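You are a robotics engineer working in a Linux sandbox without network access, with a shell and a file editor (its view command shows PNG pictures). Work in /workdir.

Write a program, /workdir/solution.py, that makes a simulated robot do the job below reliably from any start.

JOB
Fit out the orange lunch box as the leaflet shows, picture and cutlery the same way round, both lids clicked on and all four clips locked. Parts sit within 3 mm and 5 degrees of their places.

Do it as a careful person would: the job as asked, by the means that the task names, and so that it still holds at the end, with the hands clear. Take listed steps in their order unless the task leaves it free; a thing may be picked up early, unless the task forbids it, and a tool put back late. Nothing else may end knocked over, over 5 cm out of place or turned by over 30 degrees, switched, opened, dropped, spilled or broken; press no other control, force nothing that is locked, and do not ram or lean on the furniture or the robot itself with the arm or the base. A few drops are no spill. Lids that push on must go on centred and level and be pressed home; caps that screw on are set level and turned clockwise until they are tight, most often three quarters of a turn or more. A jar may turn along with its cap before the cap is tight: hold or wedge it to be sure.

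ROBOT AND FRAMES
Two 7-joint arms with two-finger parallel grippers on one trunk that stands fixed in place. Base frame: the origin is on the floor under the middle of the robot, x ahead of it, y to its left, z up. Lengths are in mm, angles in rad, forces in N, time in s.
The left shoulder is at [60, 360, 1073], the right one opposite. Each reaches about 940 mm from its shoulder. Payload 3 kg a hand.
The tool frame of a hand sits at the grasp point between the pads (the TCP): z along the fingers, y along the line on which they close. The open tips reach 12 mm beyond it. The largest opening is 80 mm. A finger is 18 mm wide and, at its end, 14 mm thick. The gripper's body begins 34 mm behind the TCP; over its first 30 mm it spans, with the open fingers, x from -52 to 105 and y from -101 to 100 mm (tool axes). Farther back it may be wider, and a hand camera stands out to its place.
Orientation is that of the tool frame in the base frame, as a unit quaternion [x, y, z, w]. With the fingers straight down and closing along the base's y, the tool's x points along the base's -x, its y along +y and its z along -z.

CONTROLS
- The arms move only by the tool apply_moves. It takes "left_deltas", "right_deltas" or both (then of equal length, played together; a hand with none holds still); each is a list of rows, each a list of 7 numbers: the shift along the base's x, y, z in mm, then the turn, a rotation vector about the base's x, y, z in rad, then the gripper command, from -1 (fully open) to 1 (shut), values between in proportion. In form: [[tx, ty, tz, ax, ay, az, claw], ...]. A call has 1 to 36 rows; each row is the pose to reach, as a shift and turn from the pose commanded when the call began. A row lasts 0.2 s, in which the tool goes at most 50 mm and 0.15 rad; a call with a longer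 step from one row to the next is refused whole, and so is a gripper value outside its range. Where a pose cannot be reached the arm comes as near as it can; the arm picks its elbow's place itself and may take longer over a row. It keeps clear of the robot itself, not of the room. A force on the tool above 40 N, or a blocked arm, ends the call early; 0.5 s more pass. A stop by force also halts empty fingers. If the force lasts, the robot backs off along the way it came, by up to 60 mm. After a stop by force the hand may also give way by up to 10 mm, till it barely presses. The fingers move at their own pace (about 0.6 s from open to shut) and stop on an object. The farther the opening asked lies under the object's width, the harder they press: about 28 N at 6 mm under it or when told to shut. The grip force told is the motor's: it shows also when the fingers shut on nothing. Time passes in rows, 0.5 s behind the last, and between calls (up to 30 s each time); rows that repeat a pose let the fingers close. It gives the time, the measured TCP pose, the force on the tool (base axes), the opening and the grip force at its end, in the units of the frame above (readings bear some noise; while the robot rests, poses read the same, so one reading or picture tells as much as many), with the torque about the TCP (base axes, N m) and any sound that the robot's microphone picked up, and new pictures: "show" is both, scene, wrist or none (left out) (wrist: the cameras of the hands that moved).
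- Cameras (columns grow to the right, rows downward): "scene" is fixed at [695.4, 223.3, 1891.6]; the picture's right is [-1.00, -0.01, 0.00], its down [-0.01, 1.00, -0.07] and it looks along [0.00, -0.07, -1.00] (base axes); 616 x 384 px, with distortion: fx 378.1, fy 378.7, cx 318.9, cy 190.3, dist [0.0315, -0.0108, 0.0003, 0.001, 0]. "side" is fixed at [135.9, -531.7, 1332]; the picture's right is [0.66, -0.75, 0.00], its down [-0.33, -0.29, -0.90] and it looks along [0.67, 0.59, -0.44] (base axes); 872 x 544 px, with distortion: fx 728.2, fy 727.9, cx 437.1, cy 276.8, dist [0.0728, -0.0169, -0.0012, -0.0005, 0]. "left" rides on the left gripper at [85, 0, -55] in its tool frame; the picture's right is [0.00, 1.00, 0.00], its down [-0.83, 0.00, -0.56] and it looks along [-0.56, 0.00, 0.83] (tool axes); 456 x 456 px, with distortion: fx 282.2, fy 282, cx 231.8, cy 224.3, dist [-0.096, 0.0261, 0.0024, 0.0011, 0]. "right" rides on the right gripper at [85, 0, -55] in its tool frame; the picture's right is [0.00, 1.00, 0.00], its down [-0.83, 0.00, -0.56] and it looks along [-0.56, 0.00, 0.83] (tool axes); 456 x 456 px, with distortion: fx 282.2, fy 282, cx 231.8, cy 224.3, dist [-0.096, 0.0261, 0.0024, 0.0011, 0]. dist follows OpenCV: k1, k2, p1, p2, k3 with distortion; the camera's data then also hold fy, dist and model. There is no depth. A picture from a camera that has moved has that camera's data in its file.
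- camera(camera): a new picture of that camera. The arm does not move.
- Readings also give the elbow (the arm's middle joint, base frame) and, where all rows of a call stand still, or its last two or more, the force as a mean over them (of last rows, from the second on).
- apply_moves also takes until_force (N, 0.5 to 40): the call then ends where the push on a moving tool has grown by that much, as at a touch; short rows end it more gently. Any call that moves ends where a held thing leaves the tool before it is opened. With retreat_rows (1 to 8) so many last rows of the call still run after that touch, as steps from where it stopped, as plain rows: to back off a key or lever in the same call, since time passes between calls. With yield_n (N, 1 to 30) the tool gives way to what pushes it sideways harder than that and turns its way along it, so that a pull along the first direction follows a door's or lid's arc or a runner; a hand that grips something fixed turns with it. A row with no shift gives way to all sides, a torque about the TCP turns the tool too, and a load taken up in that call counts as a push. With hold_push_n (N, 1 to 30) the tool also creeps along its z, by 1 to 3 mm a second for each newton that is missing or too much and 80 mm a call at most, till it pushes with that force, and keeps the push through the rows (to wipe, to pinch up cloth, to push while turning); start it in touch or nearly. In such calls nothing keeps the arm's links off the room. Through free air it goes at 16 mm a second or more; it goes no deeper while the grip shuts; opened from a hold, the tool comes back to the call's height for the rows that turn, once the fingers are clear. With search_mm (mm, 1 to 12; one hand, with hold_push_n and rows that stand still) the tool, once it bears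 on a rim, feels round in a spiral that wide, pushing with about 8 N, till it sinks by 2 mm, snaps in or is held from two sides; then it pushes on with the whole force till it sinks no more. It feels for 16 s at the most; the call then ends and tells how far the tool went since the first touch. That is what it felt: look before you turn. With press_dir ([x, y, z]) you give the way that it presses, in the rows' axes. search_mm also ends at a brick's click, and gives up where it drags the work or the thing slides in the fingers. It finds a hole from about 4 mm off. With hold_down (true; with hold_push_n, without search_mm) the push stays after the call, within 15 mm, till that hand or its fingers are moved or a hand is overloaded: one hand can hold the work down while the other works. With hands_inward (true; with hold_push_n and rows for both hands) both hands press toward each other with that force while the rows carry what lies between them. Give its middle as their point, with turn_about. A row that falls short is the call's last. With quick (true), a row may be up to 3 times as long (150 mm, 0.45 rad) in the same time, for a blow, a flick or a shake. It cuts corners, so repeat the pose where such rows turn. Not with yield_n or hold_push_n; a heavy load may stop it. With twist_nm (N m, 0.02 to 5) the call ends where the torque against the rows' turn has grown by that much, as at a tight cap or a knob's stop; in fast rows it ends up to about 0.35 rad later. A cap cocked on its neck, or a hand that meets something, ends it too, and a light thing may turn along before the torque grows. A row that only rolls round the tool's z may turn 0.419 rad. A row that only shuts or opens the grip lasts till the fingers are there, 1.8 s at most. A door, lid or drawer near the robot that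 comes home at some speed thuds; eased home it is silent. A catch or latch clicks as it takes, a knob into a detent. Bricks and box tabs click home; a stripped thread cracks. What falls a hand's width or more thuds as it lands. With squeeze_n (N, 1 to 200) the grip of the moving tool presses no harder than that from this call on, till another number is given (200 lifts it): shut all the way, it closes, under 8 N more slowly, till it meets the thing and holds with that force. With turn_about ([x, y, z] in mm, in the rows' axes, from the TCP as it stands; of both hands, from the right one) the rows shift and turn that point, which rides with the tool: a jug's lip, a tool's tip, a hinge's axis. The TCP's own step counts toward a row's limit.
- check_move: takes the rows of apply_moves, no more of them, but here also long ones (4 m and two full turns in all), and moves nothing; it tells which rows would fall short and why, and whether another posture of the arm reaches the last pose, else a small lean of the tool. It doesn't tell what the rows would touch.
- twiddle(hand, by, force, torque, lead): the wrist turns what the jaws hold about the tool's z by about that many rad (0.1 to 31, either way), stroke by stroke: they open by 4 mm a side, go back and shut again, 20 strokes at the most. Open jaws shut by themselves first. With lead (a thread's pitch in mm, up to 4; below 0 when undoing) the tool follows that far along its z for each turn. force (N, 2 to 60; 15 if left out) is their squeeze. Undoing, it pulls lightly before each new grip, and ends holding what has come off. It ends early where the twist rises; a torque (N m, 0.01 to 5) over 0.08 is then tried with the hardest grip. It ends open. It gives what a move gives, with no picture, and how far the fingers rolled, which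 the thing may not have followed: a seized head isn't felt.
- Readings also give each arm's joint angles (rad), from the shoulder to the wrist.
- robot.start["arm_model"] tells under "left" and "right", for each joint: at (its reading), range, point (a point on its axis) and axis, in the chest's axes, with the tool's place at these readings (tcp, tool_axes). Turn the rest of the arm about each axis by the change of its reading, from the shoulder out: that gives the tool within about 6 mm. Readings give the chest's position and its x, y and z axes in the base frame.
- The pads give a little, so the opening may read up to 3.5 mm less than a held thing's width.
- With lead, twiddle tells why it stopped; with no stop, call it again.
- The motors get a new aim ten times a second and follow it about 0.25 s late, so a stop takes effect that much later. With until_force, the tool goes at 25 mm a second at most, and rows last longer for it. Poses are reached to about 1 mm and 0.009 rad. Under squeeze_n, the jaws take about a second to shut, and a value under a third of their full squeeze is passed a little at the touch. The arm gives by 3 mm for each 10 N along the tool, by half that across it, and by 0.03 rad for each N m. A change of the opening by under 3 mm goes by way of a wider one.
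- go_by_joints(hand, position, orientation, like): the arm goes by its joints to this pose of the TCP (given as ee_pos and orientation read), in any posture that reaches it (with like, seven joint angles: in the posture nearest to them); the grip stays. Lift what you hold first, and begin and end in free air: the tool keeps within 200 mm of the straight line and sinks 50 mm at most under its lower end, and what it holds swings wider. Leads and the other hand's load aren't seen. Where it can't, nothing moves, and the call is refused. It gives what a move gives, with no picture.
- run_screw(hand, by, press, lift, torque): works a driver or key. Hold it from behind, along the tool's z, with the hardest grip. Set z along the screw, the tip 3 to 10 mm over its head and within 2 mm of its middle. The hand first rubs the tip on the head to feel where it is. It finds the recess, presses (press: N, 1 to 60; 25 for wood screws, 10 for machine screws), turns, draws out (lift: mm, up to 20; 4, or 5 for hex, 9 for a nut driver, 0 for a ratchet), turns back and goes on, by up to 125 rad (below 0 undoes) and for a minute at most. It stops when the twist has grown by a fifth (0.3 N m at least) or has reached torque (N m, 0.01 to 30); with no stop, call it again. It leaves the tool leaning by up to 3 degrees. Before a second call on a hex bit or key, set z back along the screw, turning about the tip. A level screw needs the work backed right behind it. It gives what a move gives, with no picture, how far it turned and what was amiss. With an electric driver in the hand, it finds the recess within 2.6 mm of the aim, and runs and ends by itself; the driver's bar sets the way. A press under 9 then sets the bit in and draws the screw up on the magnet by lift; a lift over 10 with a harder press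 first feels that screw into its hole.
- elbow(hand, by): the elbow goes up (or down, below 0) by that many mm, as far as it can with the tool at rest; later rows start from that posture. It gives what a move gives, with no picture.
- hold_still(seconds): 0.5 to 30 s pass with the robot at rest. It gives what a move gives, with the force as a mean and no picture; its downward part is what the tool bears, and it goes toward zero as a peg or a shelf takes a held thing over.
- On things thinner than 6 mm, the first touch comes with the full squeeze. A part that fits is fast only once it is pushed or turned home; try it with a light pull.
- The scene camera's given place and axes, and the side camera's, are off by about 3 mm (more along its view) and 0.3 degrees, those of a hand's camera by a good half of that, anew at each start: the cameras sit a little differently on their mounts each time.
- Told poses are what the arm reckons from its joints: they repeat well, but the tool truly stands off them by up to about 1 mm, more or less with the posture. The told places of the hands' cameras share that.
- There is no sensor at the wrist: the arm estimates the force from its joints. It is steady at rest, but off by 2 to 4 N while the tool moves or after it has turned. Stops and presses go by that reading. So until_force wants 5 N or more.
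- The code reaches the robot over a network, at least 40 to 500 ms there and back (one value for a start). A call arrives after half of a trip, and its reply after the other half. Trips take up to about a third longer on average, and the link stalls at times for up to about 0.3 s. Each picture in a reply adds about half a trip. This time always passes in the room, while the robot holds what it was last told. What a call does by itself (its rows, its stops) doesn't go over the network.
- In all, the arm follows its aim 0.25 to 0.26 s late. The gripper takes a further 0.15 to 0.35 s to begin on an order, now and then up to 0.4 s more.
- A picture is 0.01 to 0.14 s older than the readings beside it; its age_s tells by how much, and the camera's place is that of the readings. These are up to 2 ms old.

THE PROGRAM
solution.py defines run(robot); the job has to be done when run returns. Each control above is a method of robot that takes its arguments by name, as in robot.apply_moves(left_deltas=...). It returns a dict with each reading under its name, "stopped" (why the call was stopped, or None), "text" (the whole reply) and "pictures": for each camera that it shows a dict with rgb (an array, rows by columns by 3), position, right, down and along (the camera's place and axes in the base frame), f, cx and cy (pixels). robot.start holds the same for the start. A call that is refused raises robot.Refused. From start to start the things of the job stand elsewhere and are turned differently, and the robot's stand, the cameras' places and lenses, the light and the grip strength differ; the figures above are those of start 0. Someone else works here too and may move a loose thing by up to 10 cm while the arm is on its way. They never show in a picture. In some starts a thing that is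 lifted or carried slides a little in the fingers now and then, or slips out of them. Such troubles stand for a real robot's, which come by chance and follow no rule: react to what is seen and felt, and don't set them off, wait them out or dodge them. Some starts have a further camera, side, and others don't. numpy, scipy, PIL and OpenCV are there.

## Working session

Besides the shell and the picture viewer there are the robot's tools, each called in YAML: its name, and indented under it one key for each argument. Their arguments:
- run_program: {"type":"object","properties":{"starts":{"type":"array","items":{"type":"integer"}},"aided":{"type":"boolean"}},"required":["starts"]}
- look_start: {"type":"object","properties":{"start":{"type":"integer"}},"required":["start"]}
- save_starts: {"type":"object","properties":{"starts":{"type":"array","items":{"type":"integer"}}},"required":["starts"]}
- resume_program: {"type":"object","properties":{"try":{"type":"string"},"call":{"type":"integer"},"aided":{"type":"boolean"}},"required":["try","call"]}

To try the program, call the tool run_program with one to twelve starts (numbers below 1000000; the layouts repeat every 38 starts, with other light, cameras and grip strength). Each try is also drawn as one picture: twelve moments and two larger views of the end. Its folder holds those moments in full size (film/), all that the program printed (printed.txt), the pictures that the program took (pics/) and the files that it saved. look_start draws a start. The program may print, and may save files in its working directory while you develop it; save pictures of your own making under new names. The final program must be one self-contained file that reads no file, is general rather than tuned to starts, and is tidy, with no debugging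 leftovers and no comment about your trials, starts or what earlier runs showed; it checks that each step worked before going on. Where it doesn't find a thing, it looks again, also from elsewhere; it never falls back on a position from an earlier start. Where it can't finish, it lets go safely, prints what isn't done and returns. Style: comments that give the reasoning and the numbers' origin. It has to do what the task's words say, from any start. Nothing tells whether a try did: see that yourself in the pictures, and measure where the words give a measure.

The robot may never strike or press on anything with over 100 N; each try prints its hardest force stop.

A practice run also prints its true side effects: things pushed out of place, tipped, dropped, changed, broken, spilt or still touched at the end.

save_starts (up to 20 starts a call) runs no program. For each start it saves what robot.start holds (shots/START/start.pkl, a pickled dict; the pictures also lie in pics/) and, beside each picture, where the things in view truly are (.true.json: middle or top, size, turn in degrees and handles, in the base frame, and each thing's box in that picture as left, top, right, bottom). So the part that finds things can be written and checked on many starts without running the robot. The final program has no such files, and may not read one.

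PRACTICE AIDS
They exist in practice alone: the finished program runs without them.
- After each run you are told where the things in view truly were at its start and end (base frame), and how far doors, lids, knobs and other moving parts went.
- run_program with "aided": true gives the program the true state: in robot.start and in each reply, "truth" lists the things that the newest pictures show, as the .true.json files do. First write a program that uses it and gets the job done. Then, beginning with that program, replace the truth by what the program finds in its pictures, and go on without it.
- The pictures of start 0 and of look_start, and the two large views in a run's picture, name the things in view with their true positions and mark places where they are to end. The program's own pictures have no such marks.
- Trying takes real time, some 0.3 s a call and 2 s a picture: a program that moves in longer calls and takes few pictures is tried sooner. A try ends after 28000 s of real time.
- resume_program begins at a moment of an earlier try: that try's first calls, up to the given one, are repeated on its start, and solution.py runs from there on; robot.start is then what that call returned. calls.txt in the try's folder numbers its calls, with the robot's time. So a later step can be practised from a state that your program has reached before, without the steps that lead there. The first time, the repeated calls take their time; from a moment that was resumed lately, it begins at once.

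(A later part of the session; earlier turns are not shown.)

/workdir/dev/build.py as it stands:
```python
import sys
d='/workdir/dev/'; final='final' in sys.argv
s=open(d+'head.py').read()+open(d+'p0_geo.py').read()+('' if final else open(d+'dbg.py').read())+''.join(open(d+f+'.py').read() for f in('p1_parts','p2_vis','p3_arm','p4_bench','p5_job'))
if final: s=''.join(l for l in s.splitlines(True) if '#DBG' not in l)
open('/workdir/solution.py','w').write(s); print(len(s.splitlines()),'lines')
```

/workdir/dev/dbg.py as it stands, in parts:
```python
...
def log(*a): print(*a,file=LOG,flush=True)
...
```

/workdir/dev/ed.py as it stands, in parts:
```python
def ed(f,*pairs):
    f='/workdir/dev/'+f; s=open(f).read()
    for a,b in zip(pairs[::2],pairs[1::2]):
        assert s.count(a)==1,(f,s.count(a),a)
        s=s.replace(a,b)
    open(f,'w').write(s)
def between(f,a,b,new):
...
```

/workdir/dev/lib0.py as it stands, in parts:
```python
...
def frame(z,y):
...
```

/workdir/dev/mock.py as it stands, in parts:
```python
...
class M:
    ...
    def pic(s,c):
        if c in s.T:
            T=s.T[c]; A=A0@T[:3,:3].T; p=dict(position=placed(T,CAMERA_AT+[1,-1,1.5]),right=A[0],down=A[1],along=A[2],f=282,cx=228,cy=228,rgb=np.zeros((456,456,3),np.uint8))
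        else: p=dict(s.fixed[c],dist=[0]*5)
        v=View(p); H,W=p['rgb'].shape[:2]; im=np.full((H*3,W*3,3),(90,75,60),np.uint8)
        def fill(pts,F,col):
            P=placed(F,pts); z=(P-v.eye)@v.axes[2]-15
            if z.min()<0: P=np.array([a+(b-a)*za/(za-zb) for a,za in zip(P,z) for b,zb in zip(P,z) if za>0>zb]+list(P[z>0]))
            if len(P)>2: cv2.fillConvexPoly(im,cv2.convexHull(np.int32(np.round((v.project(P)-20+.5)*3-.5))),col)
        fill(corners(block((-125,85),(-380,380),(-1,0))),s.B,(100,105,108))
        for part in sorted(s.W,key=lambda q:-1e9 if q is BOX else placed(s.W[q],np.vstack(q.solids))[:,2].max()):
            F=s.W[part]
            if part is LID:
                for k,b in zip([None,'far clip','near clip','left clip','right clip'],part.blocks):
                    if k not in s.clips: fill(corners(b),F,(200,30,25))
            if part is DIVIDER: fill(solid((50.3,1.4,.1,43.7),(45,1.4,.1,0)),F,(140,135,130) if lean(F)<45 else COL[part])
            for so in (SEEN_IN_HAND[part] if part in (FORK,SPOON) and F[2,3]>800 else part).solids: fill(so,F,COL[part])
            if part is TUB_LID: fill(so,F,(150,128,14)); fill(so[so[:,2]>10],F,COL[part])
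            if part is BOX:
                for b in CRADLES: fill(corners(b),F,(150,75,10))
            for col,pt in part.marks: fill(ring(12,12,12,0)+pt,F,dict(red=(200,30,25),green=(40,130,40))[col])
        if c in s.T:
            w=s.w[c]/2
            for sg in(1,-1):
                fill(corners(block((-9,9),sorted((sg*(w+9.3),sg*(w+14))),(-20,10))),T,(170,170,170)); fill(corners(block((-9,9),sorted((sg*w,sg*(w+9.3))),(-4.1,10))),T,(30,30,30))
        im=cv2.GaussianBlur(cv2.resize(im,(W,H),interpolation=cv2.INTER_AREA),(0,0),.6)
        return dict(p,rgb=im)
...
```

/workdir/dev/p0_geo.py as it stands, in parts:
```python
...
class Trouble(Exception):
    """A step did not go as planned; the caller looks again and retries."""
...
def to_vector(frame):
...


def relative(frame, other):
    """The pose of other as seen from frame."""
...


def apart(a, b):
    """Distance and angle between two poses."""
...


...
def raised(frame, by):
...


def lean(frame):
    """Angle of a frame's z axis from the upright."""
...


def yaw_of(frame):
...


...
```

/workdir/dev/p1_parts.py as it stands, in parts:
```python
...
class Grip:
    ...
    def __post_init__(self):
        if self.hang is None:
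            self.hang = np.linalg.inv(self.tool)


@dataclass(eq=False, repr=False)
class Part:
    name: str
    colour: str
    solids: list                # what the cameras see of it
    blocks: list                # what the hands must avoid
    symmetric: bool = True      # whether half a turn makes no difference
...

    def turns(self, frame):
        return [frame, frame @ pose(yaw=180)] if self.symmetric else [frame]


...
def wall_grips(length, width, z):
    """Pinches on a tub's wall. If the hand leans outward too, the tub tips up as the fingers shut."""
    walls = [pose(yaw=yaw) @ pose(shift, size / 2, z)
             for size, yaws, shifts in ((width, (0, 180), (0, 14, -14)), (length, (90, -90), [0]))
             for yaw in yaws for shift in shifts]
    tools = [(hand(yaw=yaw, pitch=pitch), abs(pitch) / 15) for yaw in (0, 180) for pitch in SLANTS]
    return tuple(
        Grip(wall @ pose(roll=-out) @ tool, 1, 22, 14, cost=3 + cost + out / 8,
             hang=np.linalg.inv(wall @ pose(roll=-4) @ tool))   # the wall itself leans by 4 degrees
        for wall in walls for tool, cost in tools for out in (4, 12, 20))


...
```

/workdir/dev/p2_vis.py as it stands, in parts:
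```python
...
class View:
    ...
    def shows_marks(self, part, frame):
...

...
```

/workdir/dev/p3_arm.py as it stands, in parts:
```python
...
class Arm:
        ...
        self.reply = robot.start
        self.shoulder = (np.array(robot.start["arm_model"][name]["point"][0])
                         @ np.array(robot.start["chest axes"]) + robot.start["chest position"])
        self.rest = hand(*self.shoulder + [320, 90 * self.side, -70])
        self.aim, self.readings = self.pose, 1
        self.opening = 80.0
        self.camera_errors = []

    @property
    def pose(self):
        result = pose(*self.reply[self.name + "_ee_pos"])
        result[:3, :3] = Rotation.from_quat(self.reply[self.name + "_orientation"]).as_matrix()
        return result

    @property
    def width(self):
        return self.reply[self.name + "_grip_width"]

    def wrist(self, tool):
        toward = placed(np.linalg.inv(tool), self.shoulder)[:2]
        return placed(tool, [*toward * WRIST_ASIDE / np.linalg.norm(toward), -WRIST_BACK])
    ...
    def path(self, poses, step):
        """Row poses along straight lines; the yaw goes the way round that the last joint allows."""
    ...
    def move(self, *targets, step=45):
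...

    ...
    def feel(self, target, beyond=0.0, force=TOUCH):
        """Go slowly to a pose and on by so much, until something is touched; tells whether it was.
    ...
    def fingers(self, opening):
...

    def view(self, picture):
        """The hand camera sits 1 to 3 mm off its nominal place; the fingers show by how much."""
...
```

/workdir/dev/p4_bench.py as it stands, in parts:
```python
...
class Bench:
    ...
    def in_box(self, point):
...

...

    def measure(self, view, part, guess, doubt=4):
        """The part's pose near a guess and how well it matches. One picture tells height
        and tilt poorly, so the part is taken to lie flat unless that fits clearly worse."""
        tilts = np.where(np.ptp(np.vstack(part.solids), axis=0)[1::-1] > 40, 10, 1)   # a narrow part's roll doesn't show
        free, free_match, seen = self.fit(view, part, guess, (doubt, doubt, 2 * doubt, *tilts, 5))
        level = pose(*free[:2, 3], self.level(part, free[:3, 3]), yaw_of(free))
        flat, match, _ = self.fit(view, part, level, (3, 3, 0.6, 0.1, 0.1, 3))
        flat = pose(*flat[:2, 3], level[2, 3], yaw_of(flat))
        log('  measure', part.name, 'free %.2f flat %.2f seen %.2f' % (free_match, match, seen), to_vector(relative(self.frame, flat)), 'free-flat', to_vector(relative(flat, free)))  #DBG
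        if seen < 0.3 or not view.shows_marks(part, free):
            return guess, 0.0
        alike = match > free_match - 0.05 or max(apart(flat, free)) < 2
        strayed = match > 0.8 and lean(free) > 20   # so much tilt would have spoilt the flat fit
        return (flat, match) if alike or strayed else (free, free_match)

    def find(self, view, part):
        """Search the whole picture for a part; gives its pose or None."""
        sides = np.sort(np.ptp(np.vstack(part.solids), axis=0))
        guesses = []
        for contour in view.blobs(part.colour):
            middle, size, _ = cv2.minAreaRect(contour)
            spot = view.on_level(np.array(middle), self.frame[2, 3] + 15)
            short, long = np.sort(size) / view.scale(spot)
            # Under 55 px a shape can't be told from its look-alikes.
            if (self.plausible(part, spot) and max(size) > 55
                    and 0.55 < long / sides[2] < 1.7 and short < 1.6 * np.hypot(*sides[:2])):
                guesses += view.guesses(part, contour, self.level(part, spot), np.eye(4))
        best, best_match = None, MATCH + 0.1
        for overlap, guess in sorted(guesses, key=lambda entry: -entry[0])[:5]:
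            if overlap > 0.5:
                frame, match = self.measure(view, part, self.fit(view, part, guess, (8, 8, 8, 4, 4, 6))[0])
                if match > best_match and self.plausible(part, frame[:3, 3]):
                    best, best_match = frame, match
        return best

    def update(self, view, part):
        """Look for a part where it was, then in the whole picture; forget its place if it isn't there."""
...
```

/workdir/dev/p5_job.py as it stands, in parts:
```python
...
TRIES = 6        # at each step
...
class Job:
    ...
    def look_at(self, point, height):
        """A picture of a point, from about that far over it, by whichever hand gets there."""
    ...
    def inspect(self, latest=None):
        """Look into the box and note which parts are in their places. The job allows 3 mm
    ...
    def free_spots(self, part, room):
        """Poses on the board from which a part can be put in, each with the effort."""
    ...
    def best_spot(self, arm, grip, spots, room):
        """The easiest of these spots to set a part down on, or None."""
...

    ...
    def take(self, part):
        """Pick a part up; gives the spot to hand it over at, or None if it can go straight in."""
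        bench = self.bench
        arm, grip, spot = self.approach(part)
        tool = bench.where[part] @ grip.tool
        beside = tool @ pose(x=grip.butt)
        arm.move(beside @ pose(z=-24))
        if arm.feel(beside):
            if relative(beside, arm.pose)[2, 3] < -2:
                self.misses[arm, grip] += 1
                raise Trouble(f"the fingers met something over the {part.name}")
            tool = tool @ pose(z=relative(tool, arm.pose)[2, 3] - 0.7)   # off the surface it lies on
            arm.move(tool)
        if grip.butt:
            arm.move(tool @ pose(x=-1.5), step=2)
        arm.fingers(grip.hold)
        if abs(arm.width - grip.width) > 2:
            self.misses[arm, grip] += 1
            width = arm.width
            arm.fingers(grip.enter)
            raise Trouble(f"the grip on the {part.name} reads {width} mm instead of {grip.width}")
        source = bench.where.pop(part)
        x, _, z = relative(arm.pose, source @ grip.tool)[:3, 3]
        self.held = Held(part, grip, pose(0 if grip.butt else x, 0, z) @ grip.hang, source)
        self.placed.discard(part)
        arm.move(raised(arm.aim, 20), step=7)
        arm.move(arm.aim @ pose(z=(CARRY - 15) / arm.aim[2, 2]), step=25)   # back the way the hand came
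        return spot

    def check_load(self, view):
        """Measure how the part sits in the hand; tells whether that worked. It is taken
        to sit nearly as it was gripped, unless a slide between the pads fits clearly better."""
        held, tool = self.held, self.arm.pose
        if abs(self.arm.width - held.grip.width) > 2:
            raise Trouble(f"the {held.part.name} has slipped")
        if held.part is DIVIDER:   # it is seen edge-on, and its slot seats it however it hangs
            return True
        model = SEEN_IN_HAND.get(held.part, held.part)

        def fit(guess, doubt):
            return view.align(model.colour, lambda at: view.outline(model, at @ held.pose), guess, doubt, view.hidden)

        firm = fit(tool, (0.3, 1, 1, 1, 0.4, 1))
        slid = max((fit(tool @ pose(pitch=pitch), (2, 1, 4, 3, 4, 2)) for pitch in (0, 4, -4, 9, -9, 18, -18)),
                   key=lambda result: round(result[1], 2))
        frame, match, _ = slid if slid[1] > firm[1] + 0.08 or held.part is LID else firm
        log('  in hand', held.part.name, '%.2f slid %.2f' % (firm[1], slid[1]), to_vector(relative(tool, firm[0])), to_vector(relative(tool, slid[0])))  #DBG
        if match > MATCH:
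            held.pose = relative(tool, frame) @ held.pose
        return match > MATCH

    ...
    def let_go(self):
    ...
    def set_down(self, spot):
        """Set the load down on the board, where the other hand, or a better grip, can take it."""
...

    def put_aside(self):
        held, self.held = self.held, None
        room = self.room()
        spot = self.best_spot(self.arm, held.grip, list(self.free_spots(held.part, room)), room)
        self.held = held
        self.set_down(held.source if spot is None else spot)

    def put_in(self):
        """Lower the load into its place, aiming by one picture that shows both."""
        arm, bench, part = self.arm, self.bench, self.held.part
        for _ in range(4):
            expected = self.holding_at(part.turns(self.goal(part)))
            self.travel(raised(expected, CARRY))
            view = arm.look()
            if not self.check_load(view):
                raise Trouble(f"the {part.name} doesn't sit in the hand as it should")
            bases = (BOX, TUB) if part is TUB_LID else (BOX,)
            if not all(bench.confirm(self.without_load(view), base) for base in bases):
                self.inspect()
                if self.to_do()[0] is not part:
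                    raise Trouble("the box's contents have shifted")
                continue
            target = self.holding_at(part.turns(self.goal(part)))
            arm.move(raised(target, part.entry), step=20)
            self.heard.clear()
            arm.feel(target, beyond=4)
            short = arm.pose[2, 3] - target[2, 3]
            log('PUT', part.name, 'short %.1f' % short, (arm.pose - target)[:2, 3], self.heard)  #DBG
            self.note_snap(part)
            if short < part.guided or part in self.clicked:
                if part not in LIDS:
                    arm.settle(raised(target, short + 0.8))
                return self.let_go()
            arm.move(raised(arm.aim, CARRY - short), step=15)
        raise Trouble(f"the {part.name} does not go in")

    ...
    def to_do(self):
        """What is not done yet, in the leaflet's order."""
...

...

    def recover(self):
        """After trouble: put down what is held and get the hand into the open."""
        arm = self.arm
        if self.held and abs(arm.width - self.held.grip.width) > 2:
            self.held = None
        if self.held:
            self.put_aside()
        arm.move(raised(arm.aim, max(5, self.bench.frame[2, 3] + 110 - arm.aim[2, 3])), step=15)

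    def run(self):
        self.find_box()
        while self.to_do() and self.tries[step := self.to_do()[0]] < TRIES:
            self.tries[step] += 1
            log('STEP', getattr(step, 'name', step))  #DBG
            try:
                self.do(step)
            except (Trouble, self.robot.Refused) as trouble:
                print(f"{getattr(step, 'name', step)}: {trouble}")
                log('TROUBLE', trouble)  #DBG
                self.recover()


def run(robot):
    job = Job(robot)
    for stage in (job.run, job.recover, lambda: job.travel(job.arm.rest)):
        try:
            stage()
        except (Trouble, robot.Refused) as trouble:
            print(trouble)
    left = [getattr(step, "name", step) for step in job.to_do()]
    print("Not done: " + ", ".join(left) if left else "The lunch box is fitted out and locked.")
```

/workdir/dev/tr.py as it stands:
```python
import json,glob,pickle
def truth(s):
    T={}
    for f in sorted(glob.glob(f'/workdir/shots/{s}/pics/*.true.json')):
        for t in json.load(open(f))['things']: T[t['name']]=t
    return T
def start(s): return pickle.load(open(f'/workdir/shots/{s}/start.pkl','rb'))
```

```bash
cd /workdir/dev && cat > t.py <<'E'
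import glob,re,os,numpy as np
from collections import defaultdict
D=defaultdict(list)
key={'divider':'div','tub':'tub','tub lid':'tlid','fork':'fork','spoon':'spoon','box lid':'lid','orange box':'box'}
for d in sorted(glob.glob('/workdir/runs/03[2-7]*')):
    if not os.path.exists(d+'/log.txt'): continue
    T={};O=None
    for l in open(d+'/log.txt'):
        if l.startswith('roughness'): O=np.array(l.split('[')[1].split()[:3],float)
        if l.startswith('  LOOK'):
            a=l.split('|'); i=int(a[0].split()[1]); T={b.split()[0]:np.array([float(x.lstrip('yt')) for x in b.split()[1:]]) for b in a[1:]}
        m=re.match(r'  measure (.*) free (\S+) flat (\S+) seen (\S+) \[(.*?)\] free-flat \[(.*?)\]',l)
        if m and O is not None and key[m[1]] in T:
            t=T[key[m[1]]]; p=np.array(m[5].split(),float); df=np.array(m[6].split(),float)
            if np.hypot(*(p[:2]+O[:2]-t[:2]))<6:
                inb='box' in T and m[1]!='orange box' and abs(t[1]-T['box'][1])<100
                D[m[1],inb,t[4]>2].append((float(m[3]),float(m[2])-float(m[3]),os.path.basename(d)[-2:],i))
for k in sorted(D):
    v=sorted(set(D[k])); print(k,len(v),'flat: min %.2f p10 %.2f med %.2f'%(v[0][0],v[len(v)//10][0],v[len(v)//2][0]),'gain',['%.2f/%.2f %s:%d'%(x[1],x[0],*x[2:]) for x in sorted(v,key=lambda x:x[1]*(1 if k[2] else -1))[:4]])
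E
python3 t.py
```

```text
('box lid', False, np.False_) 19 flat: min 0.97 p10 0.98 med 0.99 gain ['0.02/0.98 66:22', '0.01/0.99 44:19', '0.01/0.99 50:25', '0.01/0.99 53:25']
('box lid', np.False_, np.True_) 6 flat: min 0.39 p10 0.39 med 0.42 gain ['0.57/0.43 54:23', '0.57/0.43 63:25', '0.58/0.42 63:21', '0.59/0.41 63:26']
('box lid', np.True_, np.False_) 96 flat: min 0.97 p10 0.99 med 0.99 gain ['0.03/0.97 58:26', '0.02/0.98 55:29', '0.02/0.98 63:29', '0.01/0.98 60:25']
('divider', np.False_, np.False_) 24 flat: min 0.95 p10 0.97 med 0.98 gain ['0.03/0.95 66:2', '0.02/0.97 51:2', '0.02/0.97 58:2', '0.02/0.98 49:2']
('divider', np.True_, np.False_) 110 flat: min 0.92 p10 0.93 med 0.97 gain ['0.02/0.93 51:9', '0.02/0.93 51:17', '0.01/0.92 62:21', '0.01/0.94 44:18']
('fork', np.False_, np.False_) 20 flat: min 0.85 p10 0.89 med 0.92 gain ['0.04/0.93 53:17', '0.03/0.93 55:18', '0.02/0.89 54:14', '0.02/0.91 48:13']
('fork', np.True_, np.False_) 43 flat: min 0.95 p10 0.96 med 0.98 gain ['0.03/0.95 50:19', '0.02/0.97 48:16', '0.02/0.97 59:18', '0.02/0.97 64:17']
('orange box', False, np.False_) 110 flat: min 0.88 p10 0.95 med 0.97 gain ['0.02/0.89 66:21', '0.02/0.94 63:5', '0.01/0.88 66:16', '0.01/0.91 51:4']
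('spoon', np.False_, np.False_) 25 flat: min 0.95 p10 0.97 med 0.99 gain ['0.02/0.95 46:15', '0.02/0.95 51:18', '0.02/0.97 63:15', '0.01/0.97 48:19']
('spoon', np.True_, np.False_) 20 flat: min 0.91 p10 0.93 med 0.98 gain ['0.02/0.97 66:21', '0.01/0.98 52:20', '0.01/0.98 63:17', '0.00/0.91 44:18']
('tub', np.False_, np.False_) 77 flat: min 0.65 p10 0.82 med 0.91 gain ['0.09/0.65 66:6', '0.08/0.65 66:6', '0.08/0.66 66:6', '0.07/0.83 63:1']
('tub', np.False_, np.True_) 3 flat: min 0.62 p10 0.62 med 0.83 gain ['0.09/0.83 60:1', '0.10/0.83 60:1', '0.27/0.62 60:5']
('tub', np.True_, np.False_) 22 flat: min 0.99 p10 1.00 med 1.00 gain ['0.01/0.99 50:9', '0.00/1.00 44:7', '0.00/1.00 46:7', '0.00/1.00 48:7']
('tub lid', np.False_, np.False_) 51 flat: min 0.17 p10 0.81 med 0.98 gain ['0.31/0.17 63:1', '0.06/0.93 50:1', '0.04/0.71 63:1', '0.04/0.72 63:1']
('tub lid', np.False_, np.True_) 30 flat: min 0.40 p10 0.48 med 0.60 gain ['0.03/0.97 55:10', '0.04/0.95 55:11', '0.06/0.93 55:1', '0.09/0.90 65:1']
('tub lid', np.True_, np.False_) 62 flat: min 0.85 p10 0.88 med 0.95 gain ['0.08/0.85 44:12', '0.07/0.86 56:19', '0.07/0.87 44:15', '0.05/0.86 62:27']
```

```bash
cd /workdir/dev && cat > t.py <<'E'
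from ed import *
between('p4_bench.py','    def measure(self','    def find(self','''    def resting(self, view, part, guess):
        """The part's pose near a guess and how well it matches. One picture tells height
        and tilt poorly, so the part is taken to lie flat unless that fits clearly worse."""
        tilts = np.where(part.sides[1::-1] > 40, 10, 1)   # a narrow part's roll doesn't show
        free, free_match, seen = self.fit(view, part, guess, (4, 4, 8, *tilts, 5))
        level = pose(*free[:2, 3], self.level(part, free[:3, 3]), yaw_of(free))
        flat, match, _ = self.fit(view, part, level, (3, 3, 0.6, 0.1, 0.1, 3))
        flat = pose(*flat[:2, 3], level[2, 3], yaw_of(flat))
        log('  measure', part.name, 'free %.2f flat %.2f seen %.2f' % (free_match, match, seen), to_vector(relative(self.frame, flat)), 'free-flat', to_vector(relative(flat, free)))  #DBG
        if seen < 0.3 or not view.shows_marks(part, free):
            return guess, 0.0
        margin = 0.1 if self.in_box(flat[:3, 3]) else 0.05   # the box's glow blurs the edges
        alike = match > free_match - margin or max(apart(flat, free)) < 2
        strayed = match > 0.8 and lean(free) > 20   # so much tilt would have spoilt the flat fit
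        return (flat, match) if alike or strayed else (free, free_match)

    def measure(self, view, part, guess):
        """The same, with more starts for a slender part: slid along itself, it still matches fairly well."""
        best = self.resting(view, part, guess)
        if part.sides[:2].max() > 3 * part.sides[:2].min():
            for shift in (8, -8, 16, -16, 24, -24):
                if 0.5 < best[1] < 0.9:
                    slid = guess @ pose(*shift * (part.sides == part.sides.max()))
                    best = max(best, self.resting(view, part, slid), key=lambda result: result[1])
        return best

''')
ed('p4_bench.py','sides = np.sort(np.ptp(np.vstack(part.solids), axis=0))','sides = np.sort(part.sides)')
ed('p1_parts.py','''    def turns(self, frame):''','''    @property
    def sides(self):
        return np.ptp(np.vstack(self.solids), axis=0)

    def turns(self, frame):''','''            self.hang = np.linalg.inv(self.tool)
''','''            self.hang = np.linalg.inv(self.tool)

    def empty(self, width):
        """Whether the fingers have gone as far as they were told."""
        return abs(width - self.hold) < min(2, abs(self.width - self.hold) / 2)

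    def sound(self, width):
        return abs(width - self.width) < 2 and not self.empty(width)
''','pose(roll=-out) @ tool, 1, 22, 14','pose(roll=-out) @ tool, 1.5, 22, 14')
ed('p5_job.py','''        if abs(arm.width - grip.width) > 2:
            self.misses''','''        if not grip.sound(arm.width):
            self.misses''','''        if abs(self.arm.width - held.grip.width) > 2:
            raise Trouble(f"the {held.part.name} has slipped")
''','''        if held.grip.empty(self.arm.width):
            raise Trouble(f"the {held.part.name} has slipped out")
        if not held.grip.sound(self.arm.width):
            return False
''')
between('p5_job.py','    def recover(self','',"""    def recover(self):
        \"\"\"After trouble: put down what is held, get the hand into the open, and see what has changed.\"\"\"
        arm, held = self.arm, self.held
        arm.fingers(arm.opening)   # if the load has just left them, they are still closing
        if held and not held.grip.empty(arm.width):
            self.put_aside()
        self.held = None
        arm.move(raised(arm.aim, max(5, self.bench.frame[2, 3] + 110 - arm.aim[2, 3])), step=15)
        if held:
            below = np.r_[(arm.pose @ held.pose)[:2, 3], self.bench.frame[2, 3]]
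            if view := self.look_at(below, 170):
                self.bench.update(view, held.part)
        self.inspect()

    def attempt(self, action, *arguments):
        \"\"\"Tells whether the action went without trouble.\"\"\"
        try:
            action(*arguments)
        except (Trouble, self.robot.Refused) as trouble:
            print(trouble)
            log('TROUBLE', trouble)  #DBG
            return False
        return True

    def run(self):
        if not any(self.attempt(self.find_box) for _ in range(2)):
            return
        while self.to_do() and self.tries[step := self.to_do()[0]] < TRIES:
            self.tries[step] += 1
            log('STEP', getattr(step, 'name', step))  #DBG
            if not (self.attempt(self.do, step) or any(self.attempt(self.recover) for _ in range(3))):
                break
        if self.held:
            self.attempt(self.give_up)
        self.attempt(self.travel, self.arm.rest)


def run(robot):
    job = Job(robot)
    hook(job)  #DBG
    job.run()
    left = [getattr(step, "name", step) for step in job.to_do()]
    print("Not done: " + ", ".join(left) if left else "The lunch box is fitted out and locked.")
""")
between('p5_job.py','    def put_aside(self','    def put_in(self','''    def put_aside(self):
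        """Put the load back where it came from, if it lay well there; else on a free spot."""
        arm, held, spot = self.arm, self.held, None
        if self.bench.in_box(held.source[:3, 3]) or lean(held.source) > 3:
            self.held = None
            room = self.room()
            spot = self.best_spot(arm, held.grip, list(self.free_spots(held.part, room)), room)
            self.held = held
        self.set_down(held.source if spot is None else spot)

    def give_up(self):
        """Lower the load onto whatever is under it."""
        self.arm.feel(raised(self.arm.aim, self.bench.frame[2, 3] - self.arm.aim[2, 3]))
        self.let_go()

''')
ed('mock.py','dict(red=(200,30,25),green=(40,130,40))','dict(red=(200,30,25),green=(40,130,40),yellow=(210,180,20))')
open('dbg.py','a').write('''DROPS={}
def hook(job):
    """Practice only: let go of a part somewhere on its way, to try out the recovery."""
    if not DROPS: return
    rng=np.random.default_rng(int(abs(sum(job.robot.start['pictures']['scene']['position']))*1000))
    todo={n for n,p in DROPS.items() if rng.random()<p}; log('DROPS',todo)
    for arm in job.arms:
        def cruise(route,step,arm=arm,real=arm.cruise):
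            h=job.held
            if h and h.part.name in todo:
                todo.remove(h.part.name); rows=arm.path([arm.aim,*route],10)
                real([rows[rng.integers(len(rows))]],step)
                arm.fingers(h.grip.enter); arm.fingers(h.grip.hold); raise Trouble('TEST DROP')
            real(route,step)
        arm.cruise=cruise
''')
ed('build.py',"if final: s=","if len(sys.argv)>1 and not final: s=s.replace('DROPS={}','DROPS='+sys.argv[1])\nif final: s=")
E
python3 t.py; python3 build.py; sed -n 1,12p mock.py | cut -c1-200; python3 mock.py 0 32 33 2>&1 | tail
```

```text
1371 lines
"""Kinematic stand-in with flat-shaded pictures, for finding slips in the logic."""
import runpy,sys,os,time,numpy as np,cv2
from tr import *
os.makedirs('/tmp/mock',exist_ok=True); os.chdir('/tmp/mock')
globals().update({k:v for k,v in runpy.run_path('/workdir/solution.py').items() if not k.startswith('__')})
NAMES={BOX:('orange lunch box',25),LID:('balloon lunch box lid',5),DIVIDER:('lunch box divider',22),TUB:('pickle tub',16),TUB_LID:('pickle tub lid',6),FORK:('small fork',2),SPOON:('small spoon',3)}
COL={BOX:(200,110,20),LID:(170,200,210),DIVIDER:(210,200,195),TUB:(40,130,40),TUB_LID:(210,180,20),FORK:(40,100,190),SPOON:(210,200,195)}
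A0=np.array([[0,1,0],[-.8265,0,-.5629],[-.5629,0,.8265]])
def truepose(n):
    TT=truth(n); b=np.array(TT['lunch box work board']['centre'])+[20,0,-10]; B=pose(*b); W={BOX:B}
    for p in PARTS:
        if p.holder: W[p]=B@pose(*p.holder); continue
Not done: far clip, right clip, left clip
0 divider 0.7 tub 0.2 tub lid 0.3 fork 0.0 spoon 0.0 box lid 0.4 calls 265 pics 33 9 s
The lunch box is fitted out and locked.
32 divider 0.6 tub 0.2 tub lid 0.4 fork 0.0 spoon 0.0 box lid 0.4 calls 165 pics 26 6 s
The lunch box is fitted out and locked.
33 divider 1.2 tub 0.3 tub lid 0.4 fork 0.0 spoon 0.0 box lid 0.3 calls 208 pics 30 9 s
```

```bash
cd /workdir/dev && python3 mock.py 0 >/dev/null 2>&1; grep -A14 "STEP far" /tmp/mock/log.txt | head -18 | cut -c1-130; sed -n 75,79p mock.py | cut -c1-200
```

```text
STEP far clip
    176.19999999999854 l [70.   0.4 84.9] e0 yaw 0.1 [  0. -12.] err [0. 0. 0.] F 0.0 0.0 0.0 w 0.0 0.0 
    179.39999999999836 l [77.7  0.4 48.7] e0 yaw 0.1 [  0. -12.] err [0. 0. 0.] F 0.0 0.0 0.0 w 0.0 0.0 
    179.79999999999833 l [77.2  0.4 48.7] e0 yaw 0.1 [  0. -12.] err [0. 0. 0.] F 0.0 0.0 0.0 w 0.0 0.0 
    180.1999999999983 l [76.7  0.4 48.7] e0 yaw 0.1 [  0. -12.] err [0. 0. 0.] F 0.0 0.0 0.0 w 0.0 0.0 
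    180.5999999999983 l [76.2  0.4 48.7] e0 yaw 0.1 [  0. -12.] err [0. 0. 0.] F 0.0 0.0 0.0 w 0.0 0.0 
    180.99999999999827 l [75.7  0.4 48.7] e0 yaw 0.1 [  0. -12.] err [0. 0. 0.] F 0.0 0.0 0.0 w 0.0 0.0 
    181.39999999999824 l [75.2  0.4 48.7] e0 yaw 0.1 [  0. -12.] err [0. 0. 0.] F 0.0 0.0 0.0 w 0.0 0.0 
    181.79999999999822 l [74.7  0.4 48.7] e0 yaw 0.1 [  0. -12.] err [0. 0. 0.] F 0.0 0.0 0.0 w 0.0 0.0 
    182.1999999999982 l [74.2  0.4 48.7] e0 yaw 0.1 [  0. -12.] err [0. 0. 0.] F 0.0 0.0 0.0 w 0.0 0.0 
    182.59999999999818 l [73.7  0.4 48.7] e0 yaw 0.1 [  0. -12.] err [0. 0. 0.] F 0.0 0.0 0.0 w 0.0 0.0 
    183.59999999999812 l [69.   0.4 89.8] e0 yaw 0.1 [  0. -12.] err [0. 0. 0.] F 0.0 0.0 0.0 w 0.0 0.0 
CLIP far clip []
    184.19999999999808 l [  0.    0.3 160. ] e0 yaw 0.0 [-0. -0.] err [0. 0. 0.] F 0.0 0.0 0.0 w 80.0 0.0 
  LOOK 27
--
STEP far clip
    184.79999999999805 l [70.   0.5 84.9] e0 yaw 0.1 [  0. -12.] err [0. 0. 0.] F 0.0 0.0 0.0 w 0.0 0.0 
                    for n,c in {n:placed(H,(22,0,0)).round() for n,H in CLIPS.items()}.items():
                        if abs(x-c[0])<8 and abs(y-c[1])<(40 if c[0] else 8) and z<6 and n not in s.clips: s.clips.add(n); s.s['text']='heard: click'
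                    if s.s['stopped']: break
            want=40-40*r[-1,6]
            if h in s.held:
```

```bash
cd /workdir/dev && sed -i 's/abs(x-c\[0\])<8 and/abs(x-c[0])<13 and/' mock.py && python3 build.py && python3 mock.py 0 1 35 37 2>&1 | grep -c locked
```

```text
1371 lines
3
```

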